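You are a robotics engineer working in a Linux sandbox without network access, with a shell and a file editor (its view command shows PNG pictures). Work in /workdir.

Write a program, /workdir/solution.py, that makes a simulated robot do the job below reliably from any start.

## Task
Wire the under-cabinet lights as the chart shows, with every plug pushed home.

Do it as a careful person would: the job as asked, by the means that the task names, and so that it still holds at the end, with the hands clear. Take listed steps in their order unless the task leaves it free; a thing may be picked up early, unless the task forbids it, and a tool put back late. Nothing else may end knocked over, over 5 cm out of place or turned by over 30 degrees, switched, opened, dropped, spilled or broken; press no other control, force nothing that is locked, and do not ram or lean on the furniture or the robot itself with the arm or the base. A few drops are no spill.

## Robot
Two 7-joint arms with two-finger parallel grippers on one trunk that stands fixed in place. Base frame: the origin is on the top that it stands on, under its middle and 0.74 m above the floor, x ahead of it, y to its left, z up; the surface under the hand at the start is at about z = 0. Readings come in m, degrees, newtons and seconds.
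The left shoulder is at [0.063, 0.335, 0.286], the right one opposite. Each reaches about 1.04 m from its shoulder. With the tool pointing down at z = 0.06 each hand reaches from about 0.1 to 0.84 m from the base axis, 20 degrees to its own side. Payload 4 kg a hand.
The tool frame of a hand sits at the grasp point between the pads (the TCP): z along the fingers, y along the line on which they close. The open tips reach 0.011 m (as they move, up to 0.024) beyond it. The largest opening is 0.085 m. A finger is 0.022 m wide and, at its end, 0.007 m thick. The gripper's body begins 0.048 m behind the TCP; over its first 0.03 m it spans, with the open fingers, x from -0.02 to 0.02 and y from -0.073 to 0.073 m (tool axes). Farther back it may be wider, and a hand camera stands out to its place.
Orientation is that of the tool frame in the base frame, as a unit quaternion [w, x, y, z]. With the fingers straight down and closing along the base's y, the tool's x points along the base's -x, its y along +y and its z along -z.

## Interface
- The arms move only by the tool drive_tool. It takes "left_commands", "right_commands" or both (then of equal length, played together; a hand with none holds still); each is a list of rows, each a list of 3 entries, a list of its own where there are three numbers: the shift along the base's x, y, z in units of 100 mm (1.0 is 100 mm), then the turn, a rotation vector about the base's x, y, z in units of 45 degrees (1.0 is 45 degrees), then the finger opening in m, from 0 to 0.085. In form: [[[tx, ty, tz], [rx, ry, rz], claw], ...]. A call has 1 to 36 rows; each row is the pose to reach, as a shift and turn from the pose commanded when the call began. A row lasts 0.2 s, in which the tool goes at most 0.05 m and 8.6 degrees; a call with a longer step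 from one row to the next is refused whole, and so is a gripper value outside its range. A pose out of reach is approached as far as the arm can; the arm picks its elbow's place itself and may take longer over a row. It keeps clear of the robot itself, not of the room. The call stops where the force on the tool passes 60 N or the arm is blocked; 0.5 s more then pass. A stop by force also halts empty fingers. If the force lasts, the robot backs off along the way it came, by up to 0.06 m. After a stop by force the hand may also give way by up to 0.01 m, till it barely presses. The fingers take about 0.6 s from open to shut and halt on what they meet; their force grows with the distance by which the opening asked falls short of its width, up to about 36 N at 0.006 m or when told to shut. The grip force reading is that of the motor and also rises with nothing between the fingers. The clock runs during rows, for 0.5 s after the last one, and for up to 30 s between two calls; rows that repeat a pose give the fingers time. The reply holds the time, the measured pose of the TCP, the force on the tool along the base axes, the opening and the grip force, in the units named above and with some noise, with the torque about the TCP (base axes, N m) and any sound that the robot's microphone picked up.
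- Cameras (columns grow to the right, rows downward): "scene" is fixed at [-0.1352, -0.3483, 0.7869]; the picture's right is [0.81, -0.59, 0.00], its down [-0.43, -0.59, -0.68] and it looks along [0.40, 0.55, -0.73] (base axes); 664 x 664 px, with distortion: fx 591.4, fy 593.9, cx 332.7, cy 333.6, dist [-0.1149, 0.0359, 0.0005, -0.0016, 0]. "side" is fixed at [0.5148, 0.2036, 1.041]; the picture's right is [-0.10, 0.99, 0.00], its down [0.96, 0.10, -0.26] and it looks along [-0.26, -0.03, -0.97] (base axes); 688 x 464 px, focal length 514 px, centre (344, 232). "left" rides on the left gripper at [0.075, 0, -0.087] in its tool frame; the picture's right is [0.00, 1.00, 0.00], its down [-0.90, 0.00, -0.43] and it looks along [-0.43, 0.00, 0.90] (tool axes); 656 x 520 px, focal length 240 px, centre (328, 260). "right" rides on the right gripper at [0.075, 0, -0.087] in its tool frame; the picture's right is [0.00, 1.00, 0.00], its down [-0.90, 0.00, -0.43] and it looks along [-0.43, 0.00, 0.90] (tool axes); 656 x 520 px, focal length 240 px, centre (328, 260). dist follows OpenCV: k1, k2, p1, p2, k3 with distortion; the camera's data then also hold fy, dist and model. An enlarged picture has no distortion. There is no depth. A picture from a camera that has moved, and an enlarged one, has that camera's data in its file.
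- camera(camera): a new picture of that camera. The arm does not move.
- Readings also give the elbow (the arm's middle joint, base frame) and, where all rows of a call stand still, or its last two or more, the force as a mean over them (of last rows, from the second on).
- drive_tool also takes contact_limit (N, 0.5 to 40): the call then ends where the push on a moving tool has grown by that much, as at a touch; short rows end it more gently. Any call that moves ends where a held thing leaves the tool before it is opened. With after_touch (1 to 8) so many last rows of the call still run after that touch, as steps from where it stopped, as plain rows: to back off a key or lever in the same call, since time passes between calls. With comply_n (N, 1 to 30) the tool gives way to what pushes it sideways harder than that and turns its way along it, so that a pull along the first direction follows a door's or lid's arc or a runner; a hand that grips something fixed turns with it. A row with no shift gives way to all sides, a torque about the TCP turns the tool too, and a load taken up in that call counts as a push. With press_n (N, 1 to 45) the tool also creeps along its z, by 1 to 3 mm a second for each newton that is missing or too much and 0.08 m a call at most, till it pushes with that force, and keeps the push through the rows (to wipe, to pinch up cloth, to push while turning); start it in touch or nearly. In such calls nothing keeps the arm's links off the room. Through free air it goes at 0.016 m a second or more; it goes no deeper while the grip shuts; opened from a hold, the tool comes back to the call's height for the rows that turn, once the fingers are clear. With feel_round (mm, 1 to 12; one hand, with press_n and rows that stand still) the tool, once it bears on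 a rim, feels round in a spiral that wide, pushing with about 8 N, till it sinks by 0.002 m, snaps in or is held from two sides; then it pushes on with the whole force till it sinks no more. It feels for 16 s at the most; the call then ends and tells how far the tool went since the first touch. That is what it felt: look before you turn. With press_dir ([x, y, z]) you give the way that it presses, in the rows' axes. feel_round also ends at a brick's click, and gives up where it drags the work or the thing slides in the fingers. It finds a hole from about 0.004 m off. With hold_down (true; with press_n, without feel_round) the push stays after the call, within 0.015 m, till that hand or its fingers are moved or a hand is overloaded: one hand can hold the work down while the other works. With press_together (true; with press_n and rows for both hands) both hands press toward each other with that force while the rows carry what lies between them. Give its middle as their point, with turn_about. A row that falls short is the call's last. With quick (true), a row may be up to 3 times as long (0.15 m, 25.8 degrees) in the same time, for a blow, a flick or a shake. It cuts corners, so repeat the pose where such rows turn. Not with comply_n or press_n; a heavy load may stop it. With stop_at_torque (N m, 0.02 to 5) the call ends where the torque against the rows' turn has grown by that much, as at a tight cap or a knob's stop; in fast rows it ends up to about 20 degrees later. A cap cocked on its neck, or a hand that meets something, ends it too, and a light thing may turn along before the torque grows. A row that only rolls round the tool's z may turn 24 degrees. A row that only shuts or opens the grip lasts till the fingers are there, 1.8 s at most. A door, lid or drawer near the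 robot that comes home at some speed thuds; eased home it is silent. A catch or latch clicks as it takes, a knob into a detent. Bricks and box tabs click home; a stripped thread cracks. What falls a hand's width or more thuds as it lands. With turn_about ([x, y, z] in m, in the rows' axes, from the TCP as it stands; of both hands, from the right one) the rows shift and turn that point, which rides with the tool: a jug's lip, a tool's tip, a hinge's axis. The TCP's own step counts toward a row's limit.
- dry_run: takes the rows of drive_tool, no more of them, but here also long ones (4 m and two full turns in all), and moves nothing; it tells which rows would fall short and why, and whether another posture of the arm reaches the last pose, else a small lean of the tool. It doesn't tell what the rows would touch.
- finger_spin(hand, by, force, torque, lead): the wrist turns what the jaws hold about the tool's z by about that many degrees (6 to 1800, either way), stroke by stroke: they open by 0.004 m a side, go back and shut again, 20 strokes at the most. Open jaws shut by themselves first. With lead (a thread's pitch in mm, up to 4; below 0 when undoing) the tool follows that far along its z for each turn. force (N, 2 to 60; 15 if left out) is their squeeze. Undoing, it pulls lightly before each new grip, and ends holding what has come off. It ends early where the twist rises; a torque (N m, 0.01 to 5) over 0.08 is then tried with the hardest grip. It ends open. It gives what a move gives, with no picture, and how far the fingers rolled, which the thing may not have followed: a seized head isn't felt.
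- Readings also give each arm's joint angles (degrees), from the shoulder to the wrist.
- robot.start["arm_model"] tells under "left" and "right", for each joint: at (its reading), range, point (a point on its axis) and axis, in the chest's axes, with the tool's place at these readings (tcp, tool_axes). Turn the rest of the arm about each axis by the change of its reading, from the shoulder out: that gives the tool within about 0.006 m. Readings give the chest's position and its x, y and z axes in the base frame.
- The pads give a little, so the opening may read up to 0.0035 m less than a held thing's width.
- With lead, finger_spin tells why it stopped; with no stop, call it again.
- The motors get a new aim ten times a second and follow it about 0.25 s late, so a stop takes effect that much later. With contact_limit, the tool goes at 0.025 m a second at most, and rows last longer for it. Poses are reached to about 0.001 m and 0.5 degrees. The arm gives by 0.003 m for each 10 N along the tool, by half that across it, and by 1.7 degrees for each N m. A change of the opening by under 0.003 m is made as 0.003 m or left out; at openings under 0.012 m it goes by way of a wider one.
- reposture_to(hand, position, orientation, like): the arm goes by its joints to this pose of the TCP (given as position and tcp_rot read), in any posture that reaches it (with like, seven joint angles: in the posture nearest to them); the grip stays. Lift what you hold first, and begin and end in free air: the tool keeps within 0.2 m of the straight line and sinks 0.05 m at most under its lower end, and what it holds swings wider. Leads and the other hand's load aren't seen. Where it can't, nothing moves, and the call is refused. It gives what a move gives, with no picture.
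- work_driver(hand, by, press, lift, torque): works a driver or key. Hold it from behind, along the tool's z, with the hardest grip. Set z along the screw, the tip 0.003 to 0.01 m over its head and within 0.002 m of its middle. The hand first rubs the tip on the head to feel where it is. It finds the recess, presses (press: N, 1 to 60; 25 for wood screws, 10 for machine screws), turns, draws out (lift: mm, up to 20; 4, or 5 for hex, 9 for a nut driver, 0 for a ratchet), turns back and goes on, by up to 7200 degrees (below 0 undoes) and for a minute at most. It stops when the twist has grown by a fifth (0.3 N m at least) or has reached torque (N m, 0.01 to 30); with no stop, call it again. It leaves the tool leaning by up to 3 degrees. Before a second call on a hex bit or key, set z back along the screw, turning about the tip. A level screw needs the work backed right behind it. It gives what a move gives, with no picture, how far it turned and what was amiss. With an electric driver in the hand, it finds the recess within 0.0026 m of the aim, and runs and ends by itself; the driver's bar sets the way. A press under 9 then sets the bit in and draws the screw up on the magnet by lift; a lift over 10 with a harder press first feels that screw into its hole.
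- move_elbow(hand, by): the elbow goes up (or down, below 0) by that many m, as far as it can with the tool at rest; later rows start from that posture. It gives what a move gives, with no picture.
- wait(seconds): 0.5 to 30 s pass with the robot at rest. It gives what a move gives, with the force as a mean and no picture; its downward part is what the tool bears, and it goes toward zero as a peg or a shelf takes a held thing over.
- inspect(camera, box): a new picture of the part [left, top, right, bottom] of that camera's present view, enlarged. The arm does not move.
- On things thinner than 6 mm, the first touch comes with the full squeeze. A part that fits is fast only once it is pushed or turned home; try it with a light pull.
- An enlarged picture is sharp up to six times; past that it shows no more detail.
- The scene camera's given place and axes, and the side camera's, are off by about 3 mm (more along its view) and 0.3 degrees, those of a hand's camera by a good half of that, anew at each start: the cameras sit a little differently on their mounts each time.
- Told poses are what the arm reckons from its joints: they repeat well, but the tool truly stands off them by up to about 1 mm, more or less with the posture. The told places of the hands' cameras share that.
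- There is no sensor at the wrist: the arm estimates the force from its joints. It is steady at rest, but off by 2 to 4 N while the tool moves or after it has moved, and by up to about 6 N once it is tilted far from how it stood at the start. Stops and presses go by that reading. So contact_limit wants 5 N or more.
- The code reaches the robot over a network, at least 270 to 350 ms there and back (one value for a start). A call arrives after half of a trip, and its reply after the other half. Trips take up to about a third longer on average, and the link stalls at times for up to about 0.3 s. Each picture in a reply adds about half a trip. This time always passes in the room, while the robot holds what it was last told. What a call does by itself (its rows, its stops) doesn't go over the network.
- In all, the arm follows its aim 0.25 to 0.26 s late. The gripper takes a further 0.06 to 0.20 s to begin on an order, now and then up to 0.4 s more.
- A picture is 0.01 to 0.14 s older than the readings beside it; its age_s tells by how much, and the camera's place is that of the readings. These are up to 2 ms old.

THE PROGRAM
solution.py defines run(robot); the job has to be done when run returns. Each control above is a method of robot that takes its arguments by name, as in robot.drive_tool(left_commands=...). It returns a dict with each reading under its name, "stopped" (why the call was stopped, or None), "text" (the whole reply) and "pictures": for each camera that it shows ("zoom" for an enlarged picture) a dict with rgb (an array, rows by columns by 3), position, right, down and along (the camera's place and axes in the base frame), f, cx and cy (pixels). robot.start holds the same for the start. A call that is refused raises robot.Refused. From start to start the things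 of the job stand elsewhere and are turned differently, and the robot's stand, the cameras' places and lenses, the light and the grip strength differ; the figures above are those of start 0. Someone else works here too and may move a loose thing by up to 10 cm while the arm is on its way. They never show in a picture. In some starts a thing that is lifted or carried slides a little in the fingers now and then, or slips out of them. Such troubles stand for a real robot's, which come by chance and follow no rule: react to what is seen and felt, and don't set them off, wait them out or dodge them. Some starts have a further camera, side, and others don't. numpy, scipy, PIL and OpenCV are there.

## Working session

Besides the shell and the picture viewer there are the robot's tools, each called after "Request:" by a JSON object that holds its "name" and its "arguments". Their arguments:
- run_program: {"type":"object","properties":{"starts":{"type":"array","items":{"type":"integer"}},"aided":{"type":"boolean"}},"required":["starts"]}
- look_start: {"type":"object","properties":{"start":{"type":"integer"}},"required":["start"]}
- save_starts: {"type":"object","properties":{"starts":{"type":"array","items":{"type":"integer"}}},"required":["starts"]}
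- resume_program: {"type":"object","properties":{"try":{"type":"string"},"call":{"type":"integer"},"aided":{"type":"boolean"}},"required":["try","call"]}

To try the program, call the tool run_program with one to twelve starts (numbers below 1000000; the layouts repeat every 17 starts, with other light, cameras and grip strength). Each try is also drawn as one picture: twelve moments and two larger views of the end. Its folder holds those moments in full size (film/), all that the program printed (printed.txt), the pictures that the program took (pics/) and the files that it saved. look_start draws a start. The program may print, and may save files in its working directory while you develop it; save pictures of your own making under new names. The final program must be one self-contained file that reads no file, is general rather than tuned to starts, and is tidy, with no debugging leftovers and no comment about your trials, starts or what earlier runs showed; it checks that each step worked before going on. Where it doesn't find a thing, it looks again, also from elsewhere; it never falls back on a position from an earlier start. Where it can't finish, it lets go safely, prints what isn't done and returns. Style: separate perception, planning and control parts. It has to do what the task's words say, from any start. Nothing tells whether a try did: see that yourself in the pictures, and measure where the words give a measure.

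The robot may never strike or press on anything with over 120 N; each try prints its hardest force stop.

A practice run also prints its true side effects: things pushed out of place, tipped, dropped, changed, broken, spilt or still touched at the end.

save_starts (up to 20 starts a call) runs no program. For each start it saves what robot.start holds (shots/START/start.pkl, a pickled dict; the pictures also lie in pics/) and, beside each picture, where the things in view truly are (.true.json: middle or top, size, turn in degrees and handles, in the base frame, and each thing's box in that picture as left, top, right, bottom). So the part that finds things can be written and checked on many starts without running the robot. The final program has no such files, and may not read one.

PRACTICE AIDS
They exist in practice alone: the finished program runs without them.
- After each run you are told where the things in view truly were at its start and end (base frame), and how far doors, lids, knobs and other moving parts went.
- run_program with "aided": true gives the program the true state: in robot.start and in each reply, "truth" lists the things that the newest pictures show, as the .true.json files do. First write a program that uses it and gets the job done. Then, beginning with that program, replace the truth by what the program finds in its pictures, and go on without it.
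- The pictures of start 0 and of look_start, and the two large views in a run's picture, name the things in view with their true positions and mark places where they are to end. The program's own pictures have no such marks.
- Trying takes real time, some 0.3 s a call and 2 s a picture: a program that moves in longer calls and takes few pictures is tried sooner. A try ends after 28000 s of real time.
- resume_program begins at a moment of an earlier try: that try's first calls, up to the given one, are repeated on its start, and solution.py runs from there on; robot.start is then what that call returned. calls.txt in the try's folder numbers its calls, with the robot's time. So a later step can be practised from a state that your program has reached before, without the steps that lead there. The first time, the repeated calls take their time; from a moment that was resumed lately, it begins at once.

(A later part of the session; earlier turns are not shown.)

```bash
cd /workdir; cat src/30_plug.py src/40_leads.py src/50_chart.py
```

```text
# =============================================================================
# Perception: the exact pose of one plug
# =============================================================================

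def box_corners(xs, ys, zs):
    return np.array(list(itertools.product(xs, ys, zs)))


def rings(*sections):
    angles = np.linspace(0, 2 * np.pi, 24, endpoint=False)
    return np.array([[x, r * np.cos(a), r * np.sin(a)] for x, r in sections for a in angles])


GLARE = 0.5  # pixels
PLUG_PARTS = {
    "body": box_corners((-BODY_LENGTH, 0.0), (-BODY_HALF, BODY_HALF), (-BODY_HALF, BODY_HALF)),
    "sleeve": rings((-BODY_LENGTH, SLEEVE_RADII[0]), (-PLUG_TAIL, SLEEVE_RADII[1])),
    "pin": rings((0.0, PIN_RADIUS), (0.0065, PIN_RADIUS), (0.008, 0.0023), (0.0093, 0.0014), (PIN_LENGTH, 0.0002)),
}


def depth_inside(hull, pixels):
    """How far pixels lie within a convex outline (below zero outside it)."""
    sides = unit(np.roll(hull, -1, axis=0) - hull)
    inward = np.column_stack([-sides[:, 1], sides[:, 0]])
    return np.min(pixels @ inward.T - np.sum(hull * inward, axis=1), axis=1)


def hull_order(pixels):
    return cv2.convexHull(pixels.astype(np.float32), returnPoints=False).ravel()


def plug_outline(view, pose, hidden_by):
    """Points (plug axes) on a plug's outline, their outward normals, and which are the pin's."""
    scale = view.focal[0] / view.camera.local(pose.origin)[2]
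    hulls, samples = {}, {}
    for name, corners in PLUG_PARTS.items():
        pixels = view.project(pose.point(corners))
        order = hull_order(pixels)
        hulls[name] = pixels[order]
        ring = np.append(order, order[0])
        sides = np.diff(pixels[ring], axis=0)
        run = np.append(0, np.cumsum(np.linalg.norm(sides, axis=1)))
        at = np.arange(0.5, run[-1], 0.0006 * scale)
        side = np.searchsorted(run, at) - 1
        share = ((at - run[side]) / (run[side + 1] - run[side]))[:, None]
        points = corners[ring[side]] * (1 - share) + corners[ring[side + 1]] * share
        samples[name] = points, unit(sides[side])[:, ::-1] * [1, -1]
    blockers = [pixels[hull_order(pixels)] for pixels in map(view.project, hidden_by)]
    kept = []
    for name, (points, normals) in samples.items():
        pixels = view.project(pose.point(points))
        free = view.shows(pixels, 2.0)
        for hull in [hull for other, hull in hulls.items() if other != name] + blockers:
            free &= depth_inside(hull, pixels) < -0.0004 * scale
        if name == "sleeve":
            free &= (points[:, 0] > -PLUG_TAIL + 0.0003) | (np.abs(points[:, 1]) > CORD_RADIUS)
        kept.append((points[free], normals[free], np.full(free.sum(), name == "pin")))
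    return [np.concatenate(column) for column in zip(*kept)]


class EdgeImage:
    """Tells how strongly a picture changes from plug to background across an outline."""

    def __init__(self, view, colour, near):
        self.view = view
        self.scale = view.focal[0] / view.camera.local(near)[2]
        blur = max(0.7, 0.00012 * self.scale)
        shades = cv2.GaussianBlur(view.rgb.astype(np.float32), (0, 0), blur) / np.float32(np.percentile(view.rgb[::8, ::8], 70) + 20)
        self.sign = 1.0 if colour == "black" else -1.0
        self.channel = 2 if colour == "black" else 0
        self.slopes = [cv2.Sobel(shades, cv2.CV_32F, dx, 1 - dx, scale=np.hypot(blur, 1.0) / 8) for dx in (1, 0)]

    def strength(self, pixels, normals, on_pin):
        """Pixels come as rows, one row for each outline point."""
        x, y = np.moveaxis(np.clip(pixels, -99, 9999).astype(np.float32), -1, 0)
        slope_x, slope_y = (cv2.remap(slope, x, y, cv2.INTER_LINEAR) for slope in self.slopes)
        across = slope_x * normals[:, None, :1] + slope_y * normals[:, None, 1:]
        along = slope_y * normals[:, None, :1] - slope_x * normals[:, None, 1:]
        painted = self.sign * across[..., self.channel] - 0.5 * np.abs(along[..., self.channel])
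        metal = np.abs(across).max(axis=-1) - 0.5 * np.abs(along).max(axis=-1)
        return np.maximum(np.where(on_pin[:, None], metal, painted), 0)


@dataclass
class PlugFit:
    pose: Frame
    body_match: float
    end_match: float

    @property
    def match(self):
        return (self.body_match + self.end_match) / 2


def fit_plug(edges, guess, expected, spread, searches, hidden_by=()):
    """Fits the plug's outline to the picture's edges, starting from guess.

    `spread` is how far the pose may be from `expected` (metres and radians, plug axes).
    Glare widens or narrows the outline all round, so that is fitted along with the pose.
    """
    view, scale = edges.view, edges.scale
    tolerance = max(0.6, 0.00015 * scale)
    middle = Frame(np.array([-BODY_LENGTH / 2, 0.0, 0.0]), np.eye(3))
    anchor, to_front = expected @ middle, middle.inverse()
    offset = anchor.inverse() @ guess @ middle
    values = np.append(np.concatenate([offset.origin, Rotation.from_matrix(offset.axes).as_rotvec()]) / spread, 0.0)

    def pose_of(values):
        return anchor.nudged(values[:6] * spread) @ to_front

    for search in searches:
        points, normals, on_pin = plug_outline(view, pose_of(values), hidden_by)
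        if len(points) < 12:
            return PlugFit(guess, 0.0, 0.0)
        pixels = view.project(pose_of(values).point(points))
        steps = np.linspace(-1, 1, 81) * max(search * scale, 2.5)
        strength = edges.strength(pixels[:, None] + normals[:, None] * steps[:, None], normals, on_pin)
        peaks = (strength == ndimage.maximum_filter1d(strength, 5, axis=1)) & (np.abs(steps) < steps[-1])
        favoured = np.minimum(strength, 0.1 + 0.2 * strength) * peaks * (1 - 0.6 * (steps / steps[-1]) ** 2)
        best = favoured.argmax(axis=1)
        found = (strength * peaks)[np.arange(len(best)), best] > np.where(on_pin, 0.015, 0.03)
        targets = np.sum(pixels * normals, axis=1) + steps[best]

        def misses(values):
            glare = values[6] * GLARE * ~on_pin
            return np.sum(view.project(pose_of(values).point(points)) * normals, axis=1) + glare - targets

        values = robust_fit(lambda values: 0.5 * misses(values)[found] / tolerance, values,
                            soft=max(0.5, 0.125 * steps[-1] / tolerance), rounds=4)
    matched = found & (np.abs(misses(values)) < 2.5 * tolerance)
    on_body = (points[:, 0] >= -BODY_LENGTH - 1e-6) & ~on_pin
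    return PlugFit(pose_of(values), matched[on_body].sum() / max(on_body.sum(), 1),
                   matched[~on_body].sum() / max((~on_body).sum(), 1))


def fit_lying_plug(edges, guess):
    """The pose of a plug on the table, where it may rest on a cord."""
    spread = np.array([0.01, 0.01, 0.0006, 0.05, 0.05, 0.3])
    return fit_plug(edges, guess, guess, spread, (0.004, 0.003, 0.002, 0.001, 0.0005))


def finger_blocks(tool, width):
    """The corners of both fingertips, with a margin."""
    xs, zs = (-FINGER_HALF_WIDTH, FINGER_HALF_WIDTH), (-0.03, FINGER_REACH)
    return [tool.point(box_corners(xs, (side * width / 2, side * 0.03), zs)) for side in (-1, 1)]


def fit_held_plug(view, colour, tool, expected):
    """The pose of the plug between the fingers, where it may have slid or swivelled, or None."""
    edges, hidden_by = EdgeImage(view, colour, expected.origin), finger_blocks(tool, 2 * BODY_HALF)
    searches = (0.003, 0.002, 0.001, 0.0005)
    best = fit_plug(edges, expected, expected, np.array([0.003, 0.0007, 0.001, 0.01, 0.04, 0.01]), searches, hidden_by)
    if min(best.body_match, best.end_match) < 0.7:
        spread = np.array([0.006, 0.0007, 0.003, 0.01, 0.2, 0.01])
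        for slide, pitch in itertools.product((0.0, 0.005, -0.005, 0.01, -0.01), (0, 15, -15)):
            guess = expected @ frame([slide - BODY_LENGTH / 2, 0, 0], pitch=pitch) @ frame([BODY_LENGTH / 2, 0, 0])
            fit = fit_plug(edges, guess, expected, spread, searches, hidden_by)
            best = fit if fit.match > max(best.match + 0.05, 0.68) else best
    return best.pose if best.match > 0.55 else None


# =============================================================================
# Perception: the leads on the table
# =============================================================================

COLOURS = ("black", "white")


@dataclass(eq=False)
class Plug:
    """A plug, loose or in a socket. `doubts` tells how much speaks against each other plug as its mate."""
    colour: str
    pose: Frame
    socket: str = None
    mate: "Plug" = None
    cord: np.ndarray = None
    doubts: dict = field(default_factory=dict)
    mishaps: int = 0

    @property
    def middle(self):
        return self.pose.point([-BODY_LENGTH / 2, 0.0, 0.0])

    @property
    def tail(self):
        return self.pose.point([-PLUG_TAIL, 0.0, 0.0])

    @property
    def certainty(self):
        return min((doubt for other, doubt in self.doubts.items() if other is not self.mate), default=np.inf)

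    def lies_like(self, other):
        return np.linalg.norm(self.middle - other.middle) < 0.014 and angle_between(self.pose, other.pose) < 35


def patch(xs, ys, z, step=0.001):
    """A grid of points on a level rectangle."""
    columns, rows = (int(round((high - low) / step)) + 1 for low, high in (xs, ys))
    return plane_grid(np.array([xs[0], ys[0], z]), np.array([step, 0, 0]), np.array([0, step, 0]), columns, rows)


class TableMap:
    """The table before the board as seen from one place: how white and how black each cell is."""
    CELL, HEIGHT = 0.001, 0.004

    def __init__(self, views, board, pillars, centre=(-0.21, 0.0), reach=(0.24, 0.66)):
        self.views, self.board = views, board
        self.low = np.array(centre[:2]) - reach
        columns, rows = np.ceil(np.array(reach) / self.CELL).astype(int) * 2
        self.grid = plane_grid(board.point([*self.low, self.HEIGHT]), board.axes[:, 0] * self.CELL,
                               board.axes[:, 1] * self.CELL, columns, rows)
        self.seen = np.zeros((rows, columns), bool)
        self.layers = {colour: np.zeros((rows, columns), np.float32) for colour in COLOURS}
        for view in views:
            self._paint(view, pillars)

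    def _paint(self, view, pillars):
        colours, seen = view.sample(self.grid)
        local = view.camera.local(self.grid)
        seen &= local[..., 1] < FINGERS_IN_VIEW * local[..., 2]
        seen &= self.board.local(self.grid)[..., 0] < BOARD_FRONT - 0.002
        sight = self.grid[..., :2] - view.camera.origin[:2]
        for centre, radius in pillars:
            offset = centre - view.camera.origin[:2]
            share = np.clip(sight @ offset / np.maximum(np.sum(sight ** 2, axis=-1), 1e-9), 0, 1)
            seen &= np.linalg.norm(sight * share[..., None] - offset, axis=-1) > radius
        if seen.sum() < 100:
            return
        table = np.median(colours[seen], axis=0)
        shade = colours / table
        tint = (shade[..., 0] - shade[..., 2]) / (shade[..., 0] + shade[..., 2] + 0.1)
        neutral = max((table[2] - table[0]) / (table[2] + table[0]), 0.1)
        whiteness = np.clip((shade[..., 0] - 1.08) / 0.4, 0, 1) * np.clip(2.5 * tint / neutral - 0.3, 0, 1)
        self.layers["white"][seen] = whiteness[seen]
        self.layers["black"][seen] = np.clip((0.68 - shade[..., 2]) / 0.25, 0, 1)[seen]
        self.seen |= seen

    def cells(self, points):
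        """Where points in space show in the map (column, row), parallax included."""
        eye = self.views[0].camera.origin
        flat = eye + (points - eye) * (self.HEIGHT - eye[2]) / (points[..., 2:] - eye[2])
        return (self.board.local(flat)[..., :2] - self.low) / self.CELL

    def points(self, cells, height):
        """The points at that height which show in these cells."""
        eye = self.views[0].camera.origin
        cells = np.asarray(cells, float)
        flat = self.board.point(np.concatenate([self.low + cells * self.CELL,
                                                np.full_like(cells[..., :1], self.HEIGHT)], axis=-1))
        return eye + (flat - eye) * (height - eye[2]) / (self.HEIGHT - eye[2])

    def read(self, layer, cells, outside=0.0):
        return ndimage.map_coordinates(layer, np.moveaxis(cells, -1, 0)[::-1], order=1, cval=outside)

    def at(self, layer, points, outside=0.0):
        return self.read(layer, self.cells(points), outside)

    def view_of(self, point):
        """The picture that has this point farthest from its borders."""
        return max(self.views, key=lambda view: np.min(view.size / 2 - np.abs(view.project(point) - view.size / 2)))

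    def clutter(self, plug=None, cord=None):
        """Which cells hold something other than that plug and that cord."""
        taken = (np.maximum(self.layers["white"], self.layers["black"]) > 0.7).astype(np.uint8)
        if plug is not None:
            half = BODY_HALF + 0.002
            corners = box_corners((-BODY_LENGTH - 0.002, 0.002), (-half, half), (-BODY_HALF, BODY_HALF))
            outline = cv2.convexHull(np.int32(np.round(self.cells(plug.pose.point(corners)))))
            cv2.fillConvexPoly(taken, outline, 0)
            ends = self.cells(plug.pose.point([[PIN_LENGTH - 0.002, 0, 0], [0.002 - PLUG_TAIL, 0, 0]]))
            cv2.polylines(taken, [np.int32(np.round(ends))], False, 0, 11)
        if cord is not None:
            cv2.polylines(taken, [np.int32(np.round(self.cells(cord)))], False, 0, 9)
        return cv2.morphologyEx(taken, cv2.MORPH_OPEN, np.ones((2, 2), np.uint8)).astype(np.float32)


def plug_patterns(cell):
    """For each heading: a pattern that answers to a whole plug, and one that covers its body."""
    half = int(0.032 / cell)
    row, column = np.mgrid[-2 * half - 0.5:2 * half + 1, -2 * half - 0.5:2 * half + 1] * cell / 2
    zones = [((-0.012, 0.012), (0.0, 0.005), 1.0), ((-0.012, 0.012), (0.011, 0.015), -0.4),
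             ((-0.028, -0.014), (0.0, 0.0025), 0.3), ((-0.027, -0.019), (0.007, 0.011), -0.2),
             ((0.026, 0.031), (0.0, 0.004), -0.2), ((0.018, 0.023), (0.005, 0.009), -0.2)]
    for heading in np.arange(0.0, 360.0, 10.0):
        cos, sin = np.cos(np.radians(heading)), np.sin(np.radians(heading))
        x, y = column * cos + row * sin, np.abs(row * cos - column * sin)
        masks = [((x > xs[0]) & (x < xs[1]) & (y >= ys[0]) & (y < ys[1])).astype(np.float32) for xs, ys, _ in zones]
        masks = [cv2.resize(mask, None, fx=0.5, fy=0.5, interpolation=cv2.INTER_AREA) for mask in masks]
        yield heading, sum(mask * (zone[2] / mask.sum()) for mask, zone in zip(masks, zones)), masks[0] / masks[0].sum()


def plug_merit(table, colour, fit):
    """How well a fit explains the picture: its outline, a cord at its tail, and a bare pin at its front."""
    def shade(layer, xs, half=0.001):
        return table.at(table.layers[layer], fit.pose.point(patch(xs, (-half, half), 0.0))).max(axis=0).mean()

    merit = fit.body_match + fit.end_match + shade(colour, (-0.042, -0.029), 0.002)
    if colour == "black":
        return merit + 0.5 * shade("white", (0.004, 0.008)) - 0.5 * shade("black", (0.005, 0.009), 0.0)
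    return merit + 0.5 - 0.7 * shade("white", (0.013, 0.018), 0.002)


def find_loose_plugs(table, colour, seated=()):
    """All plugs of that colour that lie in the map, the clearest first."""
    layer = cv2.resize(table.layers[colour], None, fx=0.5, fy=0.5, interpolation=cv2.INTER_AREA)
    score, headings = np.zeros_like(layer), np.zeros_like(layer)
    for heading, whole, body in plug_patterns(2 * table.CELL):
        answer = cv2.filter2D(layer, -1, whole, borderType=cv2.BORDER_CONSTANT)
        answer *= cv2.filter2D(layer, -1, body, borderType=cv2.BORDER_CONSTANT) > 0.55
        headings[answer > score] = heading
        score = np.maximum(score, answer)
    rows, columns = np.nonzero((score == ndimage.maximum_filter(score, 5)) & (score > 0.5))
    rated = []
    for index in np.argsort(-score[rows, columns])[:16]:
        row, column = rows[index], columns[index]
        middle = table.points(2 * np.array([column, row]) + 0.5, BODY_HALF)
        edges = EdgeImage(table.view_of(middle), colour, middle)
        for flip in (0, 180):
            guess = frame(middle, table.board.heading + headings[row, column] + flip) @ frame([BODY_LENGTH / 2, 0, 0])
            fit = fit_lying_plug(edges, guess)
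            if fit.body_match > 0.45:
                rated.append((plug_merit(table, colour, fit), Plug(colour, fit.pose)))
    plugs = []
    for merit, plug in sorted(rated, key=lambda entry: -entry[0]):
        if merit > 2.0 and not any(overlap(table, plug, other) for other in [*plugs, *seated]):
            plugs.append(plug)
    return plugs


def overlap(table, plug, other):
    """Whether the bodies of two plugs show in the same place."""
    spine = patch((-BODY_LENGTH + 0.004, -0.004), (0.0, 0.0), 0.0, 0.002)[0]
    first, second = table.cells(plug.pose.point(spine)), table.cells(other.pose.point(spine))
    return np.linalg.norm(first[:, None] - second, axis=-1).min() * table.CELL < 0.006


class CordTracer:
    """Follows a cord from a plug through the map, keeping all smooth ways open at crossings."""
    STEP, BEAM, HOPELESS = 4.0, 500, 120.0
    BENDS = np.radians([0, 4, -4, 8, -8, 13, -13, 19, -19, 27, -27, 36, -36])

    def __init__(self, table, colour):
        self.table = table
        own = table.layers[colour]
        other = table.layers["white" if colour == "black" else "black"]
        likeness = np.clip(cv2.GaussianBlur(own, (0, 0), 1.0) / 0.85, 0, 1)
        covered = cv2.dilate(other, np.ones((3, 3), np.uint8))
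        self.toll = np.where(table.seen, 4.0 * (1 - likeness) ** 2 * (1 - 0.85 * covered), 0.5).astype(np.float32)

    def _exit(self, plug):
        """Where and which way the cord leaves a plug in the map, and how much longer its droop makes it look."""
        tail, middle = self.table.cells(plug.tail), self.table.cells(plug.middle)
        foot = self.table.cells(plug.tail * [1, 1, 0] + CORD_RADIUS * UP)
        droop = np.dot(foot - tail, unit(tail - middle)) * self.table.CELL - (plug.tail[2] - CORD_RADIUS) ** 2 / 0.11
        return tail, np.arctan2(*(tail - middle)[::-1]), droop

    def trace(self, plug, others):
        """(cost, the cord's points) for each other plug that the cord may end at, and under None for no end."""
        tail, angle, droop = self._exit(plug)
        places = tail + np.linspace(-2, 2, 5)[:, None] * [-np.sin(angle), np.cos(angle)]
        angles, bends, costs = np.full(5, angle), np.zeros(5), np.zeros(5)
        history, endings = [(places, np.arange(5))], {}
        exits = [self._exit(other) for other in others]
        stride = self.STEP * self.table.CELL
        for count in range(1, int((CORD_LENGTH + 0.05) / stride)):
            parents = np.repeat(np.arange(len(places)), len(self.BENDS))
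            new_bends = np.tile(self.BENDS, len(places))
            angles = angles[parents] + new_bends
            strides = self.STEP * np.column_stack([np.cos(angles), np.sin(angles)])
            places = places[parents] + strides
            tolls = self.table.read(self.toll, np.stack([places, places - strides / 2]), 0.5).mean(axis=0)
            costs = costs[parents] + tolls + (new_bends / 0.3) ** 2 + ((new_bends - bends[parents]) / 0.3) ** 2
            order = np.argsort(costs)
            keys = np.round(np.column_stack([places / 1.5, angles % (2 * np.pi) / 0.14])[order]) @ [1e7, 1e3, 1]
            keep = order[np.sort(np.unique(keys, return_index=True)[1])[:self.BEAM]]
            places, angles, bends, costs = places[keep], angles[keep], new_bends[keep], costs[keep]
            history.append((places, parents[keep]))
            if count * stride < CORD_LENGTH:
                endings[None] = (costs.min(), count, costs.argmin())
            for other, (end, end_angle, end_droop) in zip(others, exits):
                spread = 0.008 if plug.socket or other.socket else 0.005
                misfit = ((count * stride - droop - end_droop - CORD_LENGTH) / spread) ** 2
                totals = (costs + min(misfit, 12 + 0.1 * misfit, 50) + np.sum((places - end) ** 2, axis=1) / 4
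                          + 10 * (1 + np.cos(angles - end_angle)))
                if totals.min() < endings.get(other, (self.HOPELESS,))[0]:
                    endings[other] = (totals.min(), count, totals.argmin())
        return {other: (cost, self._walk_back(history, count, index)) for other, (cost, count, index) in endings.items()}

    def _walk_back(self, history, count, index):
        cells = []
        for places, parents in history[count::-1]:
            cells.append(places[index])
            index = parents[index]
        return self.table.points(np.array(cells[::-1]), CORD_RADIUS)


def pairings(plugs):
    """All ways to pair these plugs off; a plug paired with None has its mate out of sight."""
    if not plugs:
        yield []
        return
    for mate in [None, *plugs[1:]]:
        for rest in pairings([plug for plug in plugs[1:] if plug is not mate]):
            yield [(plugs[0], mate), *rest]


def pair_off(table, plugs, earlier, expected):
    """Gives each plug its mate and cord, from the cords in the map and from what was known earlier.

    `earlier` maps a plug to its earlier self; `expected` is how many plugs there must be.
    """
    tracer = CordTracer(table, plugs[0].colour)
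    traces = {plug: tracer.trace(plug, [other for other in plugs if other is not plug]) for plug in plugs}
    known = {plug: earlier[plug].doubts for plug in plugs if plug in earlier}
    still_there = set(earlier.values())

    def remembered(plug, mate):
        doubts = known.get(plug, {})
        if mate in earlier and earlier[mate] in doubts:
            return doubts[earlier[mate]]
        return min((doubt for other, doubt in doubts.items() if other not in still_there), default=0.0)

    def cost(plug, mate):
        if mate is None:
            seen = min(traces[plug][None][0], 40) + (15 if len(plugs) != expected else 60)
        else:
            seen = min(traces[a].get(b, (tracer.HOPELESS,))[0] for a, b in ((plug, mate), (mate, plug)))
        return seen + 0.2 * min(remembered(plug, mate), 80)

    costs = {(plug, mate): cost(plug, mate) for plug in plugs for mate in [None, *plugs] if mate is not plug}
    totals = {}
    for pairing in pairings(plugs):
        pairs = pairing + [(mate, plug) for plug, mate in pairing if mate is not None]
        total = sum(costs[pair] for pair in pairs)
        for pair in pairs:
            totals[pair] = min(total, totals.get(pair, np.inf))
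    best = min(totals.values())
    for plug in plugs:
        plug.doubts = {mate: total - best for (one, mate), total in totals.items() if one is plug}
        plug.mate = min(plug.doubts, key=plug.doubts.get)
        forward, backward = traces[plug].get(plug.mate), traces.get(plug.mate, {}).get(plug)
        plug.cord = forward[1] if forward else backward[1][::-1] if backward else traces[plug][None][1]


def find_leads(table, colour, before, seated, expected):
    """The loose plugs of a colour, paired off among themselves and with the seated ones that lack a seated mate."""
    loose = find_loose_plugs(table, colour, seated)[:expected + 2]
    waiting = [plug for plug in seated if plug.colour == colour and not (plug.mate and plug.mate.socket)]
    earlier = {plug: plug for plug in waiting}
    for plug, old in itertools.product(loose, before):
        if old.colour == colour and plug.lies_like(old) and plug not in earlier and old not in earlier.values():
            earlier[plug], plug.mishaps = old, old.mishaps
    if loose or waiting:
        pair_off(table, loose + waiting, earlier, expected + len(waiting))
    return loose


def finger_room(table, plug):
    """How high the fingertips must stay to take a loose plug, or None where it is covered or hemmed in."""
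    clutter = table.clutter(plug)
    bulky = cv2.morphologyEx(clutter, cv2.MORPH_OPEN, cv2.getStructuringElement(cv2.MORPH_ELLIPSE, (7, 7)))
    ground = frame(plug.pose.origin * [1, 1, 0], plug.pose.heading)

    def area(layer, xs, ys, z=TableMap.HEIGHT):
        return np.array([table.at(layer, ground.point(patch(xs, ys, z) * [1, side, 1])).sum() for side in (1, -1)])

    other = table.layers["white" if plug.colour == "black" else "black"]
    if area(other, (-0.025, -0.003), (0.0, 0.004), 2 * BODY_HALF).sum() > 18:
        return None
    if area(bulky, (-0.027, -0.003), (0.008, 0.018)).max() > 10 or area(clutter, (-0.028, -0.001), (0.008, 0.012)).min() > 4:
        return None
    return HIGH_TIPS if area(clutter, (-0.029, -0.001), (0.008, 0.019)).max() > 3 else LOW_TIPS


def find_cord(table, colour, point, heading):
    """The point of the cord that runs by near the given one, or None."""
    across = frame(point, heading)
    strip = patch((-0.003, 0.003), (-0.012, 0.012), 0.0)
    profile = ndimage.uniform_filter1d(table.at(table.layers[colour], across.point(strip)).mean(axis=1), 3)
    best = np.argmax(profile - 15 * np.abs(strip[:, 0, 1]))
    return across.point([0.0, strip[best, 0, 1], 0.0]) if profile[best] > 0.45 else None


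# =============================================================================
# Perception: the chart
# =============================================================================

CHART_WORDS = sorted({word for name in SOCKETS for word in name.split()} | {"BLACK", "WHITE", ">"})
PRINT_CELL = 0.0009
LETTER_WIDTHS = {"I": 0.4, "123>": 0.83, "LT": 0.89, "EPSVY": 0.97, "GO": 1.13, "M": 1.21, "W": 1.37}  # in heights


@dataclass(frozen=True)
class Link:
    """One line of the chart: a lead of that colour between two sockets."""
    colour: str
    ends: tuple

    @property
    def place(self):
        return np.mean([SOCKETS[end] for end in self.ends])

    def __str__(self):
        return f"{self.colour} lead from {self.ends[0]} to {self.ends[1]}"


def chart_face(board):
    """The plane of the chart's face: x to the right as one reads, y down its slope."""
    right, down = -board.axes[:, 1], -board.axes @ unit(np.array(CHART_SLOPE))
    return Frame(board.point([CHART_FOOT, 0.0, 0.0]), np.column_stack([right, down, np.cross(right, down)]))


def chart_ink(view, board):
    """How dark the print is on the lower part of the chart, seen square on and with its lines level."""
    face = chart_face(board)
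    grid = plane_grid(face.point([-0.36, -0.19, 0.0]), face.axes[:, 0] * PRINT_CELL, face.axes[:, 1] * PRINT_CELL,
                      int(0.72 / PRINT_CELL), int(0.23 / PRINT_CELL))
    grey = cv2.GaussianBlur(view.sample(grid)[0].mean(axis=-1), (0, 0), 0.8)
    paper = cv2.morphologyEx(grey, cv2.MORPH_CLOSE, np.ones((int(0.009 / PRINT_CELL),) * 2, np.uint8))
    ink = (paper - grey) / (paper + 30)
    sheared = (cv2.warpAffine(ink, np.float32([[1, 0, 0], [slope, 1, -slope * ink.shape[1] / 2]]), ink.shape[::-1])
               for slope in np.linspace(-0.08, 0.08, 41))
    return max(sheared, key=lambda ink: np.sum(np.abs(np.diff(ink, axis=1)).sum(axis=1) ** 2))


def printed(word, height=60):
    """The word in a plain typeface, with blank paper round it."""
    pictures = []
    for letter in word:
        drawn = np.zeros((100, 100), np.uint8)
        cv2.putText(drawn, letter, (10, 75), cv2.FONT_HERSHEY_COMPLEX if letter.isdigit() else cv2.FONT_HERSHEY_SIMPLEX, 2.4, 255, 9)
        left, top, columns, rows = cv2.boundingRect(drawn)
        width = next((width for letters, width in LETTER_WIDTHS.items() if letter in letters), 1.05)
        drawn = cv2.resize(np.float32(drawn[top:top + rows, left:left + columns]), (round((width - 0.17) * height), height))
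        pictures.append(np.pad(drawn, ((0, 0), (5, 5))))
    return np.pad(np.hstack(pictures), ((12, 12), (16, 16)))


def strokes(ink):
    """The ink without what runs on evenly along the line."""
    return ink - 0.85 * ndimage.uniform_filter1d(ink, int(0.02 / PRINT_CELL), axis=1, mode="constant")


def find_words(ink):
    """(row, column, word) for the middle of each of the chart's words that shows in the ink."""
    ink, sightings = strokes(ink), []
    for word, size, stretch in itertools.product(CHART_WORDS, np.arange(0.0105, 0.0155, 0.0008), (0.95, 0.975, 1.0, 1.025, 1.05)):
        scale = size / PRINT_CELL / 60
        pattern = cv2.resize(printed(word), None, fx=scale * stretch, fy=scale, interpolation=cv2.INTER_AREA)
        score = cv2.matchTemplate(ink, strokes(cv2.GaussianBlur(pattern, (0, 0), 1.0)), cv2.TM_CCOEFF_NORMED)
        height, width = pattern.shape
        lenience = 0.04 * min(len(word), 5)
        for row, column in zip(*np.nonzero((score > 0.65 - lenience) & (score == cv2.dilate(score, np.ones((5, 5)))))):
            sightings.append((score[row, column] + lenience, row + height / 2, column + width / 2, width / 2 - 0.2 * height, word))
    kept = []
    for _, row, column, half, word in sorted(sightings, reverse=True):
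        if all(abs(row - other[0]) * PRINT_CELL > 0.012 or abs(column - other[1]) > half + other[2] for other in kept):
            kept.append((row, column, half, word))
    return sorted((row, column, word) for row, column, _, word in kept)


def read_chart(view, board):
    """The links that the chart lists, or None unless they read so that each socket is named once."""
    words, names, links = find_words(chart_ink(view, board)), "|".join(SOCKETS), []
    for first_row, _, first_word in words:
        if first_word.lower() in COLOURS:
            line = sorted((column, word) for row, column, word in words if abs(row - first_row) * PRINT_CELL < 0.007)
            match = re.search(f"{first_word} ({names}) > ({names})", " ".join(word for _, word in line))
            links += [Link(first_word.lower(), match.groups())] if match else []
    return links if sorted(end for link in links for end in link.ends) == sorted(SOCKETS) else None
```

```bash
cd /workdir; cat dev/hooks.py dev/spies.py dev/replay.py dev/sum.sh dev/seg.sh dev/pics.py dev/build.sh; ls runs; du -sh runs; df -h /workdir | tail -1
```

```text
# ---- development hooks (never part of the final program) ----
import pickle as _pk, time as _time, traceback as _tb, os as _os
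np.set_printoptions(precision=4, suppress=True, linewidth=220)
_LOG = None
def log(*a):
    if _LOG: print(*a, file=_LOG, flush=True)
class DevStop(BaseException): pass
def _strip(r):
    r = dict(r)
    if r.get('pictures'): r['pictures'] = {k: {kk: vv for kk, vv in p.items() if kk != 'rgb'} for k, p in r['pictures'].items()}
    return r
class Rec:
    def __init__(s, robot):
        s._r = robot; s.start = robot.start; s.Refused = robot.Refused; s.calls = [('start', {}, _strip(robot.start))]; s.truth = robot.start.get('truth'); s.npic = 0
    def __getattr__(s, name):
        def call(**kw):
            try: r = getattr(s._r, name)(**kw)
            except s.Refused as e:
                log('   REFUSED', name, e); s.calls.append((name, kw, str(e))); raise
            s.calls.append((name, kw, _strip(r)))
            n = len(s.calls) - 1
            if r.get('pictures'):
                s.truth = r.get('truth'); log(f'   #{n} pic{s.npic}', name, kw); s.npic += len(r['pictures'])
            elif 'left_position' in r:
                h = kw.get('hand') or ('left' if 'left_commands' in kw else 'right')
                q = r[h + '_tcp_rot']; p = Frame(np.array(r[h + '_position']), Rotation.from_quat([*q[1:], q[0]]).as_matrix())
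                extra = [l[:200] for l in r['text'].split('\n') if not l.startswith(("left_", "right_", "chest", "time", "stops so far", "left joints", "right joints"))]
                opts = {k: (np.round(v, 2).tolist() if isinstance(v, list) else v) for k, v in kw.items() if 'commands' not in k}
                log(f'   #{n} t{r["time"]}', h[0], len(kw.get(h + '_commands', [])), opts or '', p.origin, tool_angles(p).round(1), 'F', r[h + '_force'], 'w', r[h + '_gripper_width'], 'j7', r[h + '_joint angles'][6], extra or '')
            return r
        return call
def spy(owner, name, show):
    g = globals(); f = g[name] if owner is None else getattr(owner, name)
    def wrapped(*a, **k):
        t = _time.process_time()
        try: out = f(*a, **k)
        except Exception as e:
            log(name, 'raised', repr(e)); raise
        try:
            s = show(out, *a, **k)
            if s is not None: log(f'{name} [{_time.process_time() - t:.1f}s]', s)
        except Exception: log(name, 'spy failed', _tb.format_exc())
        return out
    if owner is None: g[name] = wrapped
    else: setattr(owner, name, wrapped)
REC = None
def true_plugs():
    return [frame(t['centre'], t['yaw'] + 90) @ frame([0.008, 0, 0]) for t in (REC.truth or []) if 'plug' in t['name']]
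def vs_truth(pose):
    T = true_plugs()
    if not T: return ''
    t = min(T, key=lambda t: np.linalg.norm(t.origin - pose.origin))
    return f'err {(pose.point([-0.008,0,0]) - t.point([-0.008,0,0])) @ pose.axes * 1000} dh {wrap(pose.heading - t.heading):.1f}'
_run = run
def run(robot):
    global _LOG, REC
    _LOG = open(getattr(robot, 'log_name', 'log.txt') if 'Replay' in type(robot).__name__ else 'log.txt', 'w'); REC = Rec(robot)
    try: _run(REC)
    except DevStop: pass
    except Exception: log(_tb.format_exc()); print(_tb.format_exc())
    finally:
        log('cpu', _time.process_time())
        if 'Replay' not in type(robot).__name__: _pk.dump(REC.calls, open('rec.pkl', 'wb'))
def _p(plug): return f'{plug.colour[0]}{plug.middle[:2].round(3)}h{plug.pose.heading:.0f}' if plug is not None else 'None'
spy(Hand, 'calibrate', lambda out, h, b: f'{h.side} {out} {h.calibration.values * 1000} {h.calibration.board.origin}')
spy(Hand, 'sight_sockets', lambda out, h, v, names, s: f'{list(out)} of {names} miss {np.abs(h.calibration._misses(h.calibration.values)[-1]) * 1000 if out else None}' if len(names) == 1 else None)
spy(Job, 'survey', lambda out, j, y: f'y={y:.2f} ' + ' | '.join(f'{_p(p)}>{(p.mate.socket or j.loose.index(p.mate)) if p.mate else None} c{p.certainty:.0f}' for p in j.loose))
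spy(None, 'plan_transfer', lambda t, *a: 'none' if t is None else f'{t.side} {_p(t.plug)} -> {t.socket} pitch {t.pitch} roll {t.roll} seat {t.seat_roll} cost {t.cost:.1f} sure {t.plug.certainty:.0f}')
spy(None, 'plan_tug', lambda t, now, plug, *a: 'none' if t is None else f'{_p(plug)} {t.side} at {t.point} h{t.heading:.0f} pitch {t.pitch} open {t.opening} shift {t.shift} cost {t.cost:.1f}')
spy(None, 'plan_step', lambda t, now, options, certainty: f'NOTE no step; {len(options)} options' if t is None else None)
spy(None, 'hidden_mate', lambda t, plug: f'NOTE phantom {_p(t)}')
spy(None, 'finger_room', lambda out, table, plug: f'{_p(plug)} {out} ' + vs_truth(plug.pose))
_fits = []
spy(None, 'fit_plug', lambda out, *a: _fits.append(out))
def _held(pose, view, colour, tool, exp):
    if pose is None: return 'none'
    fit = next(f for f in _fits[::-1] if f.pose is pose); del _fits[:]
    moved, turned = exp.local(pose.origin) * 1000, turn_angles(exp.axes.T @ pose.axes).round(1)
    return f'match {fit.body_match:.2f} {fit.end_match:.2f} moved {moved} {turned} ' + vs_truth(pose) + (' NOTE slid' if np.abs(moved).max() > 2 or np.abs(turned).max() > 4 else '')
spy(None, 'fit_held_plug', _held)
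spy(None, 'enter', lambda out, hand, seat, hold: f'{out} at {seat.local((hand.pose @ hold).origin) * 1000}')
spy(None, 'push_home', lambda out, hand, seat: f'{out}')
spy(None, 'read_chart', lambda out, *a: 'NOTE unread' if out is None else str([l.ends for l in out]))
spy(Job, 'inspect_sockets', lambda out, j, names: f'empty {out} of {len(names)}' + (' NOTE' if out or len(names) < 10 else ''))
for _n in ('take', 'plug_in', 'push_again', 'pull'): spy(None, _n, lambda *a: None)
spy(Hand, 'travel', lambda *a, **k: None)
spy(None, 'rest_pose', lambda out, *a: 'NOTE rest')
"""replay.py RUN : runs the current solution.py against a recorded try (as long as the calls agree in kind)."""
import sys,glob,pickle,os,types,cv2,numpy as np
class Replay:
    class Refused(Exception): pass
    def __init__(s,run,upto=None):
        s.dir=sorted(glob.glob('/workdir/runs/%s*'%run))[-1]; s.calls=pickle.load(open(s.dir+'/rec.pkl','rb')); s.log_name='/workdir/dev/replay.txt'
        s.files=[f for f in sorted(glob.glob(s.dir+'/pics/*.png'),key=lambda f:int(os.path.basename(f).split('_')[0])) if not os.path.basename(f).startswith('000_')]
        s.start=s.calls[0][2]; s.n=0; s.upto=upto; k=0; s.pic_of={}
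        for c,p in s.start['pictures'].items(): p['rgb']=cv2.imread(f'{s.dir}/pics/000_{c}.png')[...,::-1].copy()
        for n,(name,kw,r) in enumerate(s.calls):
            if n and isinstance(r,dict) and r.get('pictures'): s.pic_of[n]=k; k+=1
    def reply(s,n):
        r=s.calls[n][2]
        if n in s.pic_of:
            r=dict(r); r['pictures']={c:dict(p,rgb=cv2.imread(s.files[s.pic_of[n]])[...,::-1].copy()) for c,p in r['pictures'].items()}
        return r
    def __getattr__(s,name):
        def call(**kw):
            s.n+=1
            if s.n>=len(s.calls) or s.calls[s.n][0]!=name or (s.upto and s.n>s.upto): print('replay ends at',s.n); raise sys.modules['prog'].DevStop()
            if isinstance(s.calls[s.n][2],str): raise s.Refused(s.calls[s.n][2])
            return s.reply(s.n)
        return call
def program(path='/workdir/solution.py'):
    m=types.ModuleType('prog'); sys.modules['prog']=m; exec(compile(open(path).read(),path,'exec'),m.__dict__); return m
def capture(run,names,upto=None,path=None):
    """Replays with the try's own program (or another), and gives the arguments and results of the named functions."""
    R=Replay(run,upto); m=program(path or R.dir+'/solution.py'); got={n:[] for n in names}
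    for n in names:
        owner,attr=(getattr(m,n.split('.')[0]),n.split('.')[1]) if '.' in n else (m,n)
        def wrap(f,n=n):
            def g(*a,**k):
                e=[a,None,R.n,m.REC.truth]; got[n].append(e); e[1]=f(*a,**k); return e[1]
            return g
        setattr(owner,attr,wrap(getattr(owner,attr)))
    m.run(R); return got
if __name__=='__main__':
    program().run(Replay(sys.argv[1],int(sys.argv[2]) if len(sys.argv)>2 else None))
#!/bin/bash
# sum.sh RUNPREFIX : notable events
for d in /workdir/runs/$1*; do echo "== $(basename $d)"; grep -E "raised|REFUSED|Traceback|Error|plan_tug|feel_round|out of reach|heard: [^s]|left the|slid|stopped in row.*(60 N|block)|push_home.*False|calibrate.*False|fit_held_plug.*none|NOTE|enter.*False" $d/log.txt | sed 's/the force on the tool changed[^]]*/TOUCH/; s/stopped in row \([0-9]*\) ([a-z]* hand): /r\1 /g; s/, .press_dir.: \[[^]]*\]//' | cut -c1-${2:-220}; echo "snaps: $(grep 'heard: snap' $d/log.txt | grep -o "press_n': [0-9]*" | cut -d' ' -f2 | tr '\n' ' ') min certainty: $(grep '^survey' $d/log.txt | grep -o ' c[0-9]*' | tr -d ' c' | sort -n | head -3 | tr '\n' ' ')"; done
#!/bin/bash
# seg.sh RUN from to : log between two call numbers
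f=$(ls -d /workdir/runs/$1* | tail -1)/log.txt
awk -v a=$2 -v b=$3 '/^   #/{n=substr($1,2)+0} n>=a&&n<=b' $f | sed 's/the force on the tool changed[^]]*/TOUCH/; s/stopped in row \([0-9]*\) ([a-z]* hand): /r\1 /g; s/, .press_dir.: \[[^]]*\]//' | cut -c1-${4:-300}
"""pics.py RUN n1,n2,.. [cols] [scale] : montage of the pictures of these calls (hand pictures turned so that ahead is up)"""
import sys,cv2
from replay import Replay
from mont import mont
R=Replay(sys.argv[1]); ns=[int(x) for x in sys.argv[2].split(',')]; ims=[]
for n in ns:
    p=list(R.reply(n)['pictures'].values())[0]; im=p['rgb'][...,::-1]
    ims.append(im[::-1,::-1] if R.calls[n][1]['camera'] in('left','right') else cv2.resize(im,(656,520)))
cv2.imwrite('m0.png',mont(ims,int(sys.argv[3]) if len(sys.argv)>3 else 3,float(sys.argv[4]) if len(sys.argv)>4 else 0.6,labels=ns))
#!/bin/bash
# build.sh            -> final program
# build.sh a.py b.py  -> program + dev files appended
cd /workdir
cat src/*.py > solution.py
for f in "$@"; do cat dev/$f >> solution.py; done
python3 -c "import ast;ast.parse(open('/workdir/solution.py').read())" && wc -l solution.py
002_start0
003_start0
004_start0
005_start9
006_start0
006_start8
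006_start9
007_start0
008_start0
009_start13
009_start3
009_start8
009_start9
010_start10
010_start2
010_start25
010_start31
010_start33
010_start6
012_start1701
012_start1704
012_start1710
012_start1711
548M	runs
/dev/vda        252G  2.2G   79G   3% /
```

```bash
cd /workdir; dev/sum.sh 012_start1710 200 | head -70; grep -n "^survey" runs/012_start1710/log.txt | cut -c1-220 | tail -32
```

```text
== 012_start1710
read_chart [1.9s] NOTE unread
push_home [0.0s] False
inspect_sockets [0.0s] empty [] of 1 NOTE
   #207 t423.6 r 5  [ 0.8638 -0.1132  0.0629] [-1.2 -0.2 29.4] F [0.3, 0.9, 0.6] w 0.0187 j7 -175.6 ['right hand out of reach, approached as far as the arm can: row 3 (row 3: joint 7 at its end (1 is 
take raised Setback('the fingers did not get the plug')
   #212 t437.0 r 20  [ 0.8536 -0.1094  0.1025] [ 0.3 -0.4 27.4] F [0.4, 1.0, 0.0] w 0.085 j7 -175.5 ['right hand out of reach, approached as far as the arm can: row 18 (row 18: joint 7 at its end (1 i
rest_pose [0.0s] NOTE rest
   #214 t442.9 r 12  [ 0.8421 -0.117   0.103 ] [-1.6  0.  25.9] F [0.3, 0.8, 1.2] w 0.085 j7 -175.7 ['right hand out of reach, approached as far as the arm can: row 10 (row 10: joint 7 at its end (1 i
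rest_pose [0.0s] NOTE rest
travel raised Setback('the right hand found no way to [ 0.86 -0.11  0.08]')
take raised Setback('the right hand found no way to [ 0.86 -0.11  0.08]')
plan_tug [0.1s] w[ 0.9   -0.113]h-2 right at [ 0.8412 -0.1265  0.0018] h224 pitch -20 open 0.016 shift [-0.2318 -0.0621  0.    ] cost 5.2
plan_tug [0.1s] w[ 0.67  -0.174]h-8 right at [ 0.6277 -0.1688  0.0018] h196 pitch 0 open 0.016 shift [-0.0483 -0.0129  0.    ] cost 2.5
plan_step [0.0s] NOTE no step; 0 options
plan_step [0.0s] NOTE no step; 0 options
plan_tug [0.1s] w[ 0.626 -0.18 ]h-14 right at [ 0.5855 -0.1712  0.0018] h184 pitch 0 open 0.016 shift [-0.0483 -0.0129  0.    ] cost 2.8
plan_step [0.0s] NOTE no step; 0 options
plan_step [0.0s] NOTE no step; 0 options
plan_tug [0.1s] w[ 0.583 -0.192]h-27 right at [ 0.5447 -0.1744  0.0018] h172 pitch 0 open 0.016 shift [0.15 0.   0.  ] cost 3.1
inspect_sockets [0.2s] empty [] of 9 NOTE
plan_tug [0.1s] w[ 0.735 -0.183]h-19 right at [ 0.6948 -0.1706  0.0018] h179 pitch 0 open 0.016 shift [-0.0483 -0.0129  0.    ] cost 2.3
plan_tug [0.1s] w[ 0.687 -0.188]h-15 right at [ 0.6458 -0.1779  0.0018] h180 pitch 0 open 0.016 shift [-0.0483 -0.0129  0.    ] cost 2.5
plan_tug [0.1s] w[ 0.64  -0.199]h-19 right at [ 0.599  -0.1855  0.0018] h178 pitch 0 open 0.016 shift [-0.05  0.    0.  ] cost 2.9
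plan_step [0.0s] NOTE no step; 0 options
plan_step [0.0s] NOTE no step; 0 options
plan_tug [0.2s] w[ 0.594 -0.193]h-25 right at [ 0.5557 -0.1757  0.0018] h169 pitch 0 open 0.016 shift [0.15 0.   0.  ] cost 3.1
plan_tug [0.2s] w[ 0.744 -0.188]h-20 right at [ 0.6693 -0.1793  0.0018] h192 pitch 0 open 0.016 shift [-0.07  0.    0.  ] cost 3.0
plan_tug [0.2s] w[ 0.674 -0.185]h-16 right at [ 0.6211 -0.1759  0.0018] h192 pitch 0 open 0.016 shift [-0.0483 -0.0129  0.    ] cost 2.7
plan_step [0.0s] NOTE no step; 0 options
plan_step [0.0s] NOTE no step; 0 options
inspect_sockets [0.2s] empty [] of 9 NOTE
plan_step [0.0s] NOTE no step; 0 options
plan_step [0.0s] NOTE no step; 0 options
plan_tug [0.1s] w[ 0.629 -0.193]h-15 right at [ 0.5889 -0.1827  0.0018] h182 pitch 0 open 0.016 shift [-0.05  0.    0.  ] cost 3.0
plan_step [0.0s] NOTE no step; 0 options
plan_step [0.0s] NOTE no step; 0 options
plan_tug [0.1s] w[ 0.584 -0.187]h-24 right at [ 0.5454 -0.1721  0.0018] h174 pitch 0 open 0.016 shift [0.15 0.   0.  ] cost 3.1
plan_tug [0.1s] w[ 0.735 -0.18 ]h-17 right at [ 0.6945 -0.1689  0.0018] h183 pitch 0 open 0.016 shift [-0.0483 -0.0129  0.    ] cost 2.2
plan_tug [0.1s] w[ 0.687 -0.184]h-12 right at [ 0.6454 -0.1752  0.0018] h187 pitch 0 open 0.016 shift [-0.0483 -0.0129  0.    ] cost 2.4
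plan_tug [0.2s] w[ 0.64 -0.19]h-13 right at [ 0.5631 -0.1875  0.0018] h182 pitch 0 open 0.016 shift [0.15 0.   0.  ] cost 3.1
plan_tug [0.2s] w[ 0.783 -0.212]h-36 right at [ 0.7371 -0.1885  0.0018] h179 pitch 0 open 0.016 shift [-0.12  0.    0.  ] cost 3.1
inspect_sockets [0.2s] empty [] of 9 NOTE
snaps: 14 24 24 45 24 14 24 24 14  min certainty: 25 25 25 
236:survey [1.6s] y=-0.13 w[ 0.912 -0.121]h60>1 c148 | w[ 0.864 -0.093]h60>0 c148 | w[ 0.639 -0.053]h140>RANGE c117
262:survey [1.4s] y=-0.20 w[ 0.912 -0.121]h60>1 c148 | w[ 0.864 -0.093]h60>0 c148
288:survey [1.4s] y=-0.20 w[ 0.901 -0.113]h-1>CONTROLLER 2 c116
300:survey [1.5s] y=-0.20 w[ 0.9   -0.113]h-1>CONTROLLER 2 c149
314:survey [1.3s] y=-0.20 w[ 0.9   -0.113]h-2>CONTROLLER 2 c149
333:survey [1.4s] y=-0.20 w[ 0.67  -0.174]h-8>CONTROLLER 2 c116
350:survey [1.3s] y=-0.20 w[ 0.625 -0.18 ]h-13>None c68
356:survey [1.3s] y=-0.36 w[ 0.625 -0.18 ]h-13>None c95
362:survey [1.4s] y=-0.04 w[ 0.626 -0.18 ]h-14>CONTROLLER 2 c85
379:survey [1.4s] y=-0.20 w[ 0.581 -0.192]h-27>None c68
385:survey [1.3s] y=-0.36 w[ 0.581 -0.192]h-26>None c94
391:survey [1.5s] y=-0.04 w[ 0.583 -0.192]h-27>CONTROLLER 2 c85
417:survey [1.3s] y=-0.20 w[ 0.735 -0.183]h-19>CONTROLLER 2 c118
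434:survey [1.3s] y=-0.20 w[ 0.687 -0.188]h-15>CONTROLLER 2 c119
451:survey [1.3s] y=-0.20 w[ 0.64  -0.199]h-19>CONTROLLER 2 c114
468:survey [1.5s] y=-0.20 w[ 0.593 -0.193]h-24>None c68
474:survey [1.4s] y=-0.36 w[ 0.593 -0.193]h-23>None c95
480:survey [1.6s] y=-0.04 w[ 0.594 -0.193]h-25>CONTROLLER 2 c85
497:survey [1.3s] y=-0.20 w[ 0.744 -0.188]h-20>CONTROLLER 2 c117
514:survey [1.4s] y=-0.20 w[ 0.674 -0.185]h-16>CONTROLLER 2 c118
531:survey [1.5s] y=-0.20 w[ 0.628 -0.193]h-14>None c68
537:survey [1.4s] y=-0.36 w[ 0.628 -0.193]h-14>None c96
552:survey [1.4s] y=-0.20 w[ 0.628 -0.193]h-14>None c100
558:survey [1.5s] y=-0.36 w[ 0.628 -0.193]h-15>None c100
564:survey [1.5s] y=-0.04 w[ 0.629 -0.193]h-15>CONTROLLER 2 c86
581:survey [1.4s] y=-0.20 w[ 0.583 -0.187]h-23>None c67
587:survey [1.4s] y=-0.36 w[ 0.583 -0.188]h-23>None c94
593:survey [1.5s] y=-0.04 w[ 0.584 -0.187]h-24>CONTROLLER 2 c86
610:survey [1.4s] y=-0.20 w[ 0.735 -0.18 ]h-17>CONTROLLER 2 c117
627:survey [1.4s] y=-0.20 w[ 0.687 -0.184]h-12>CONTROLLER 2 c118
644:survey [1.5s] y=-0.20 w[ 0.64 -0.19]h-13>CONTROLLER 2 c115
661:survey [1.5s] y=-0.20 w[ 0.783 -0.212]h-36>CONTROLLER 2 c117
```

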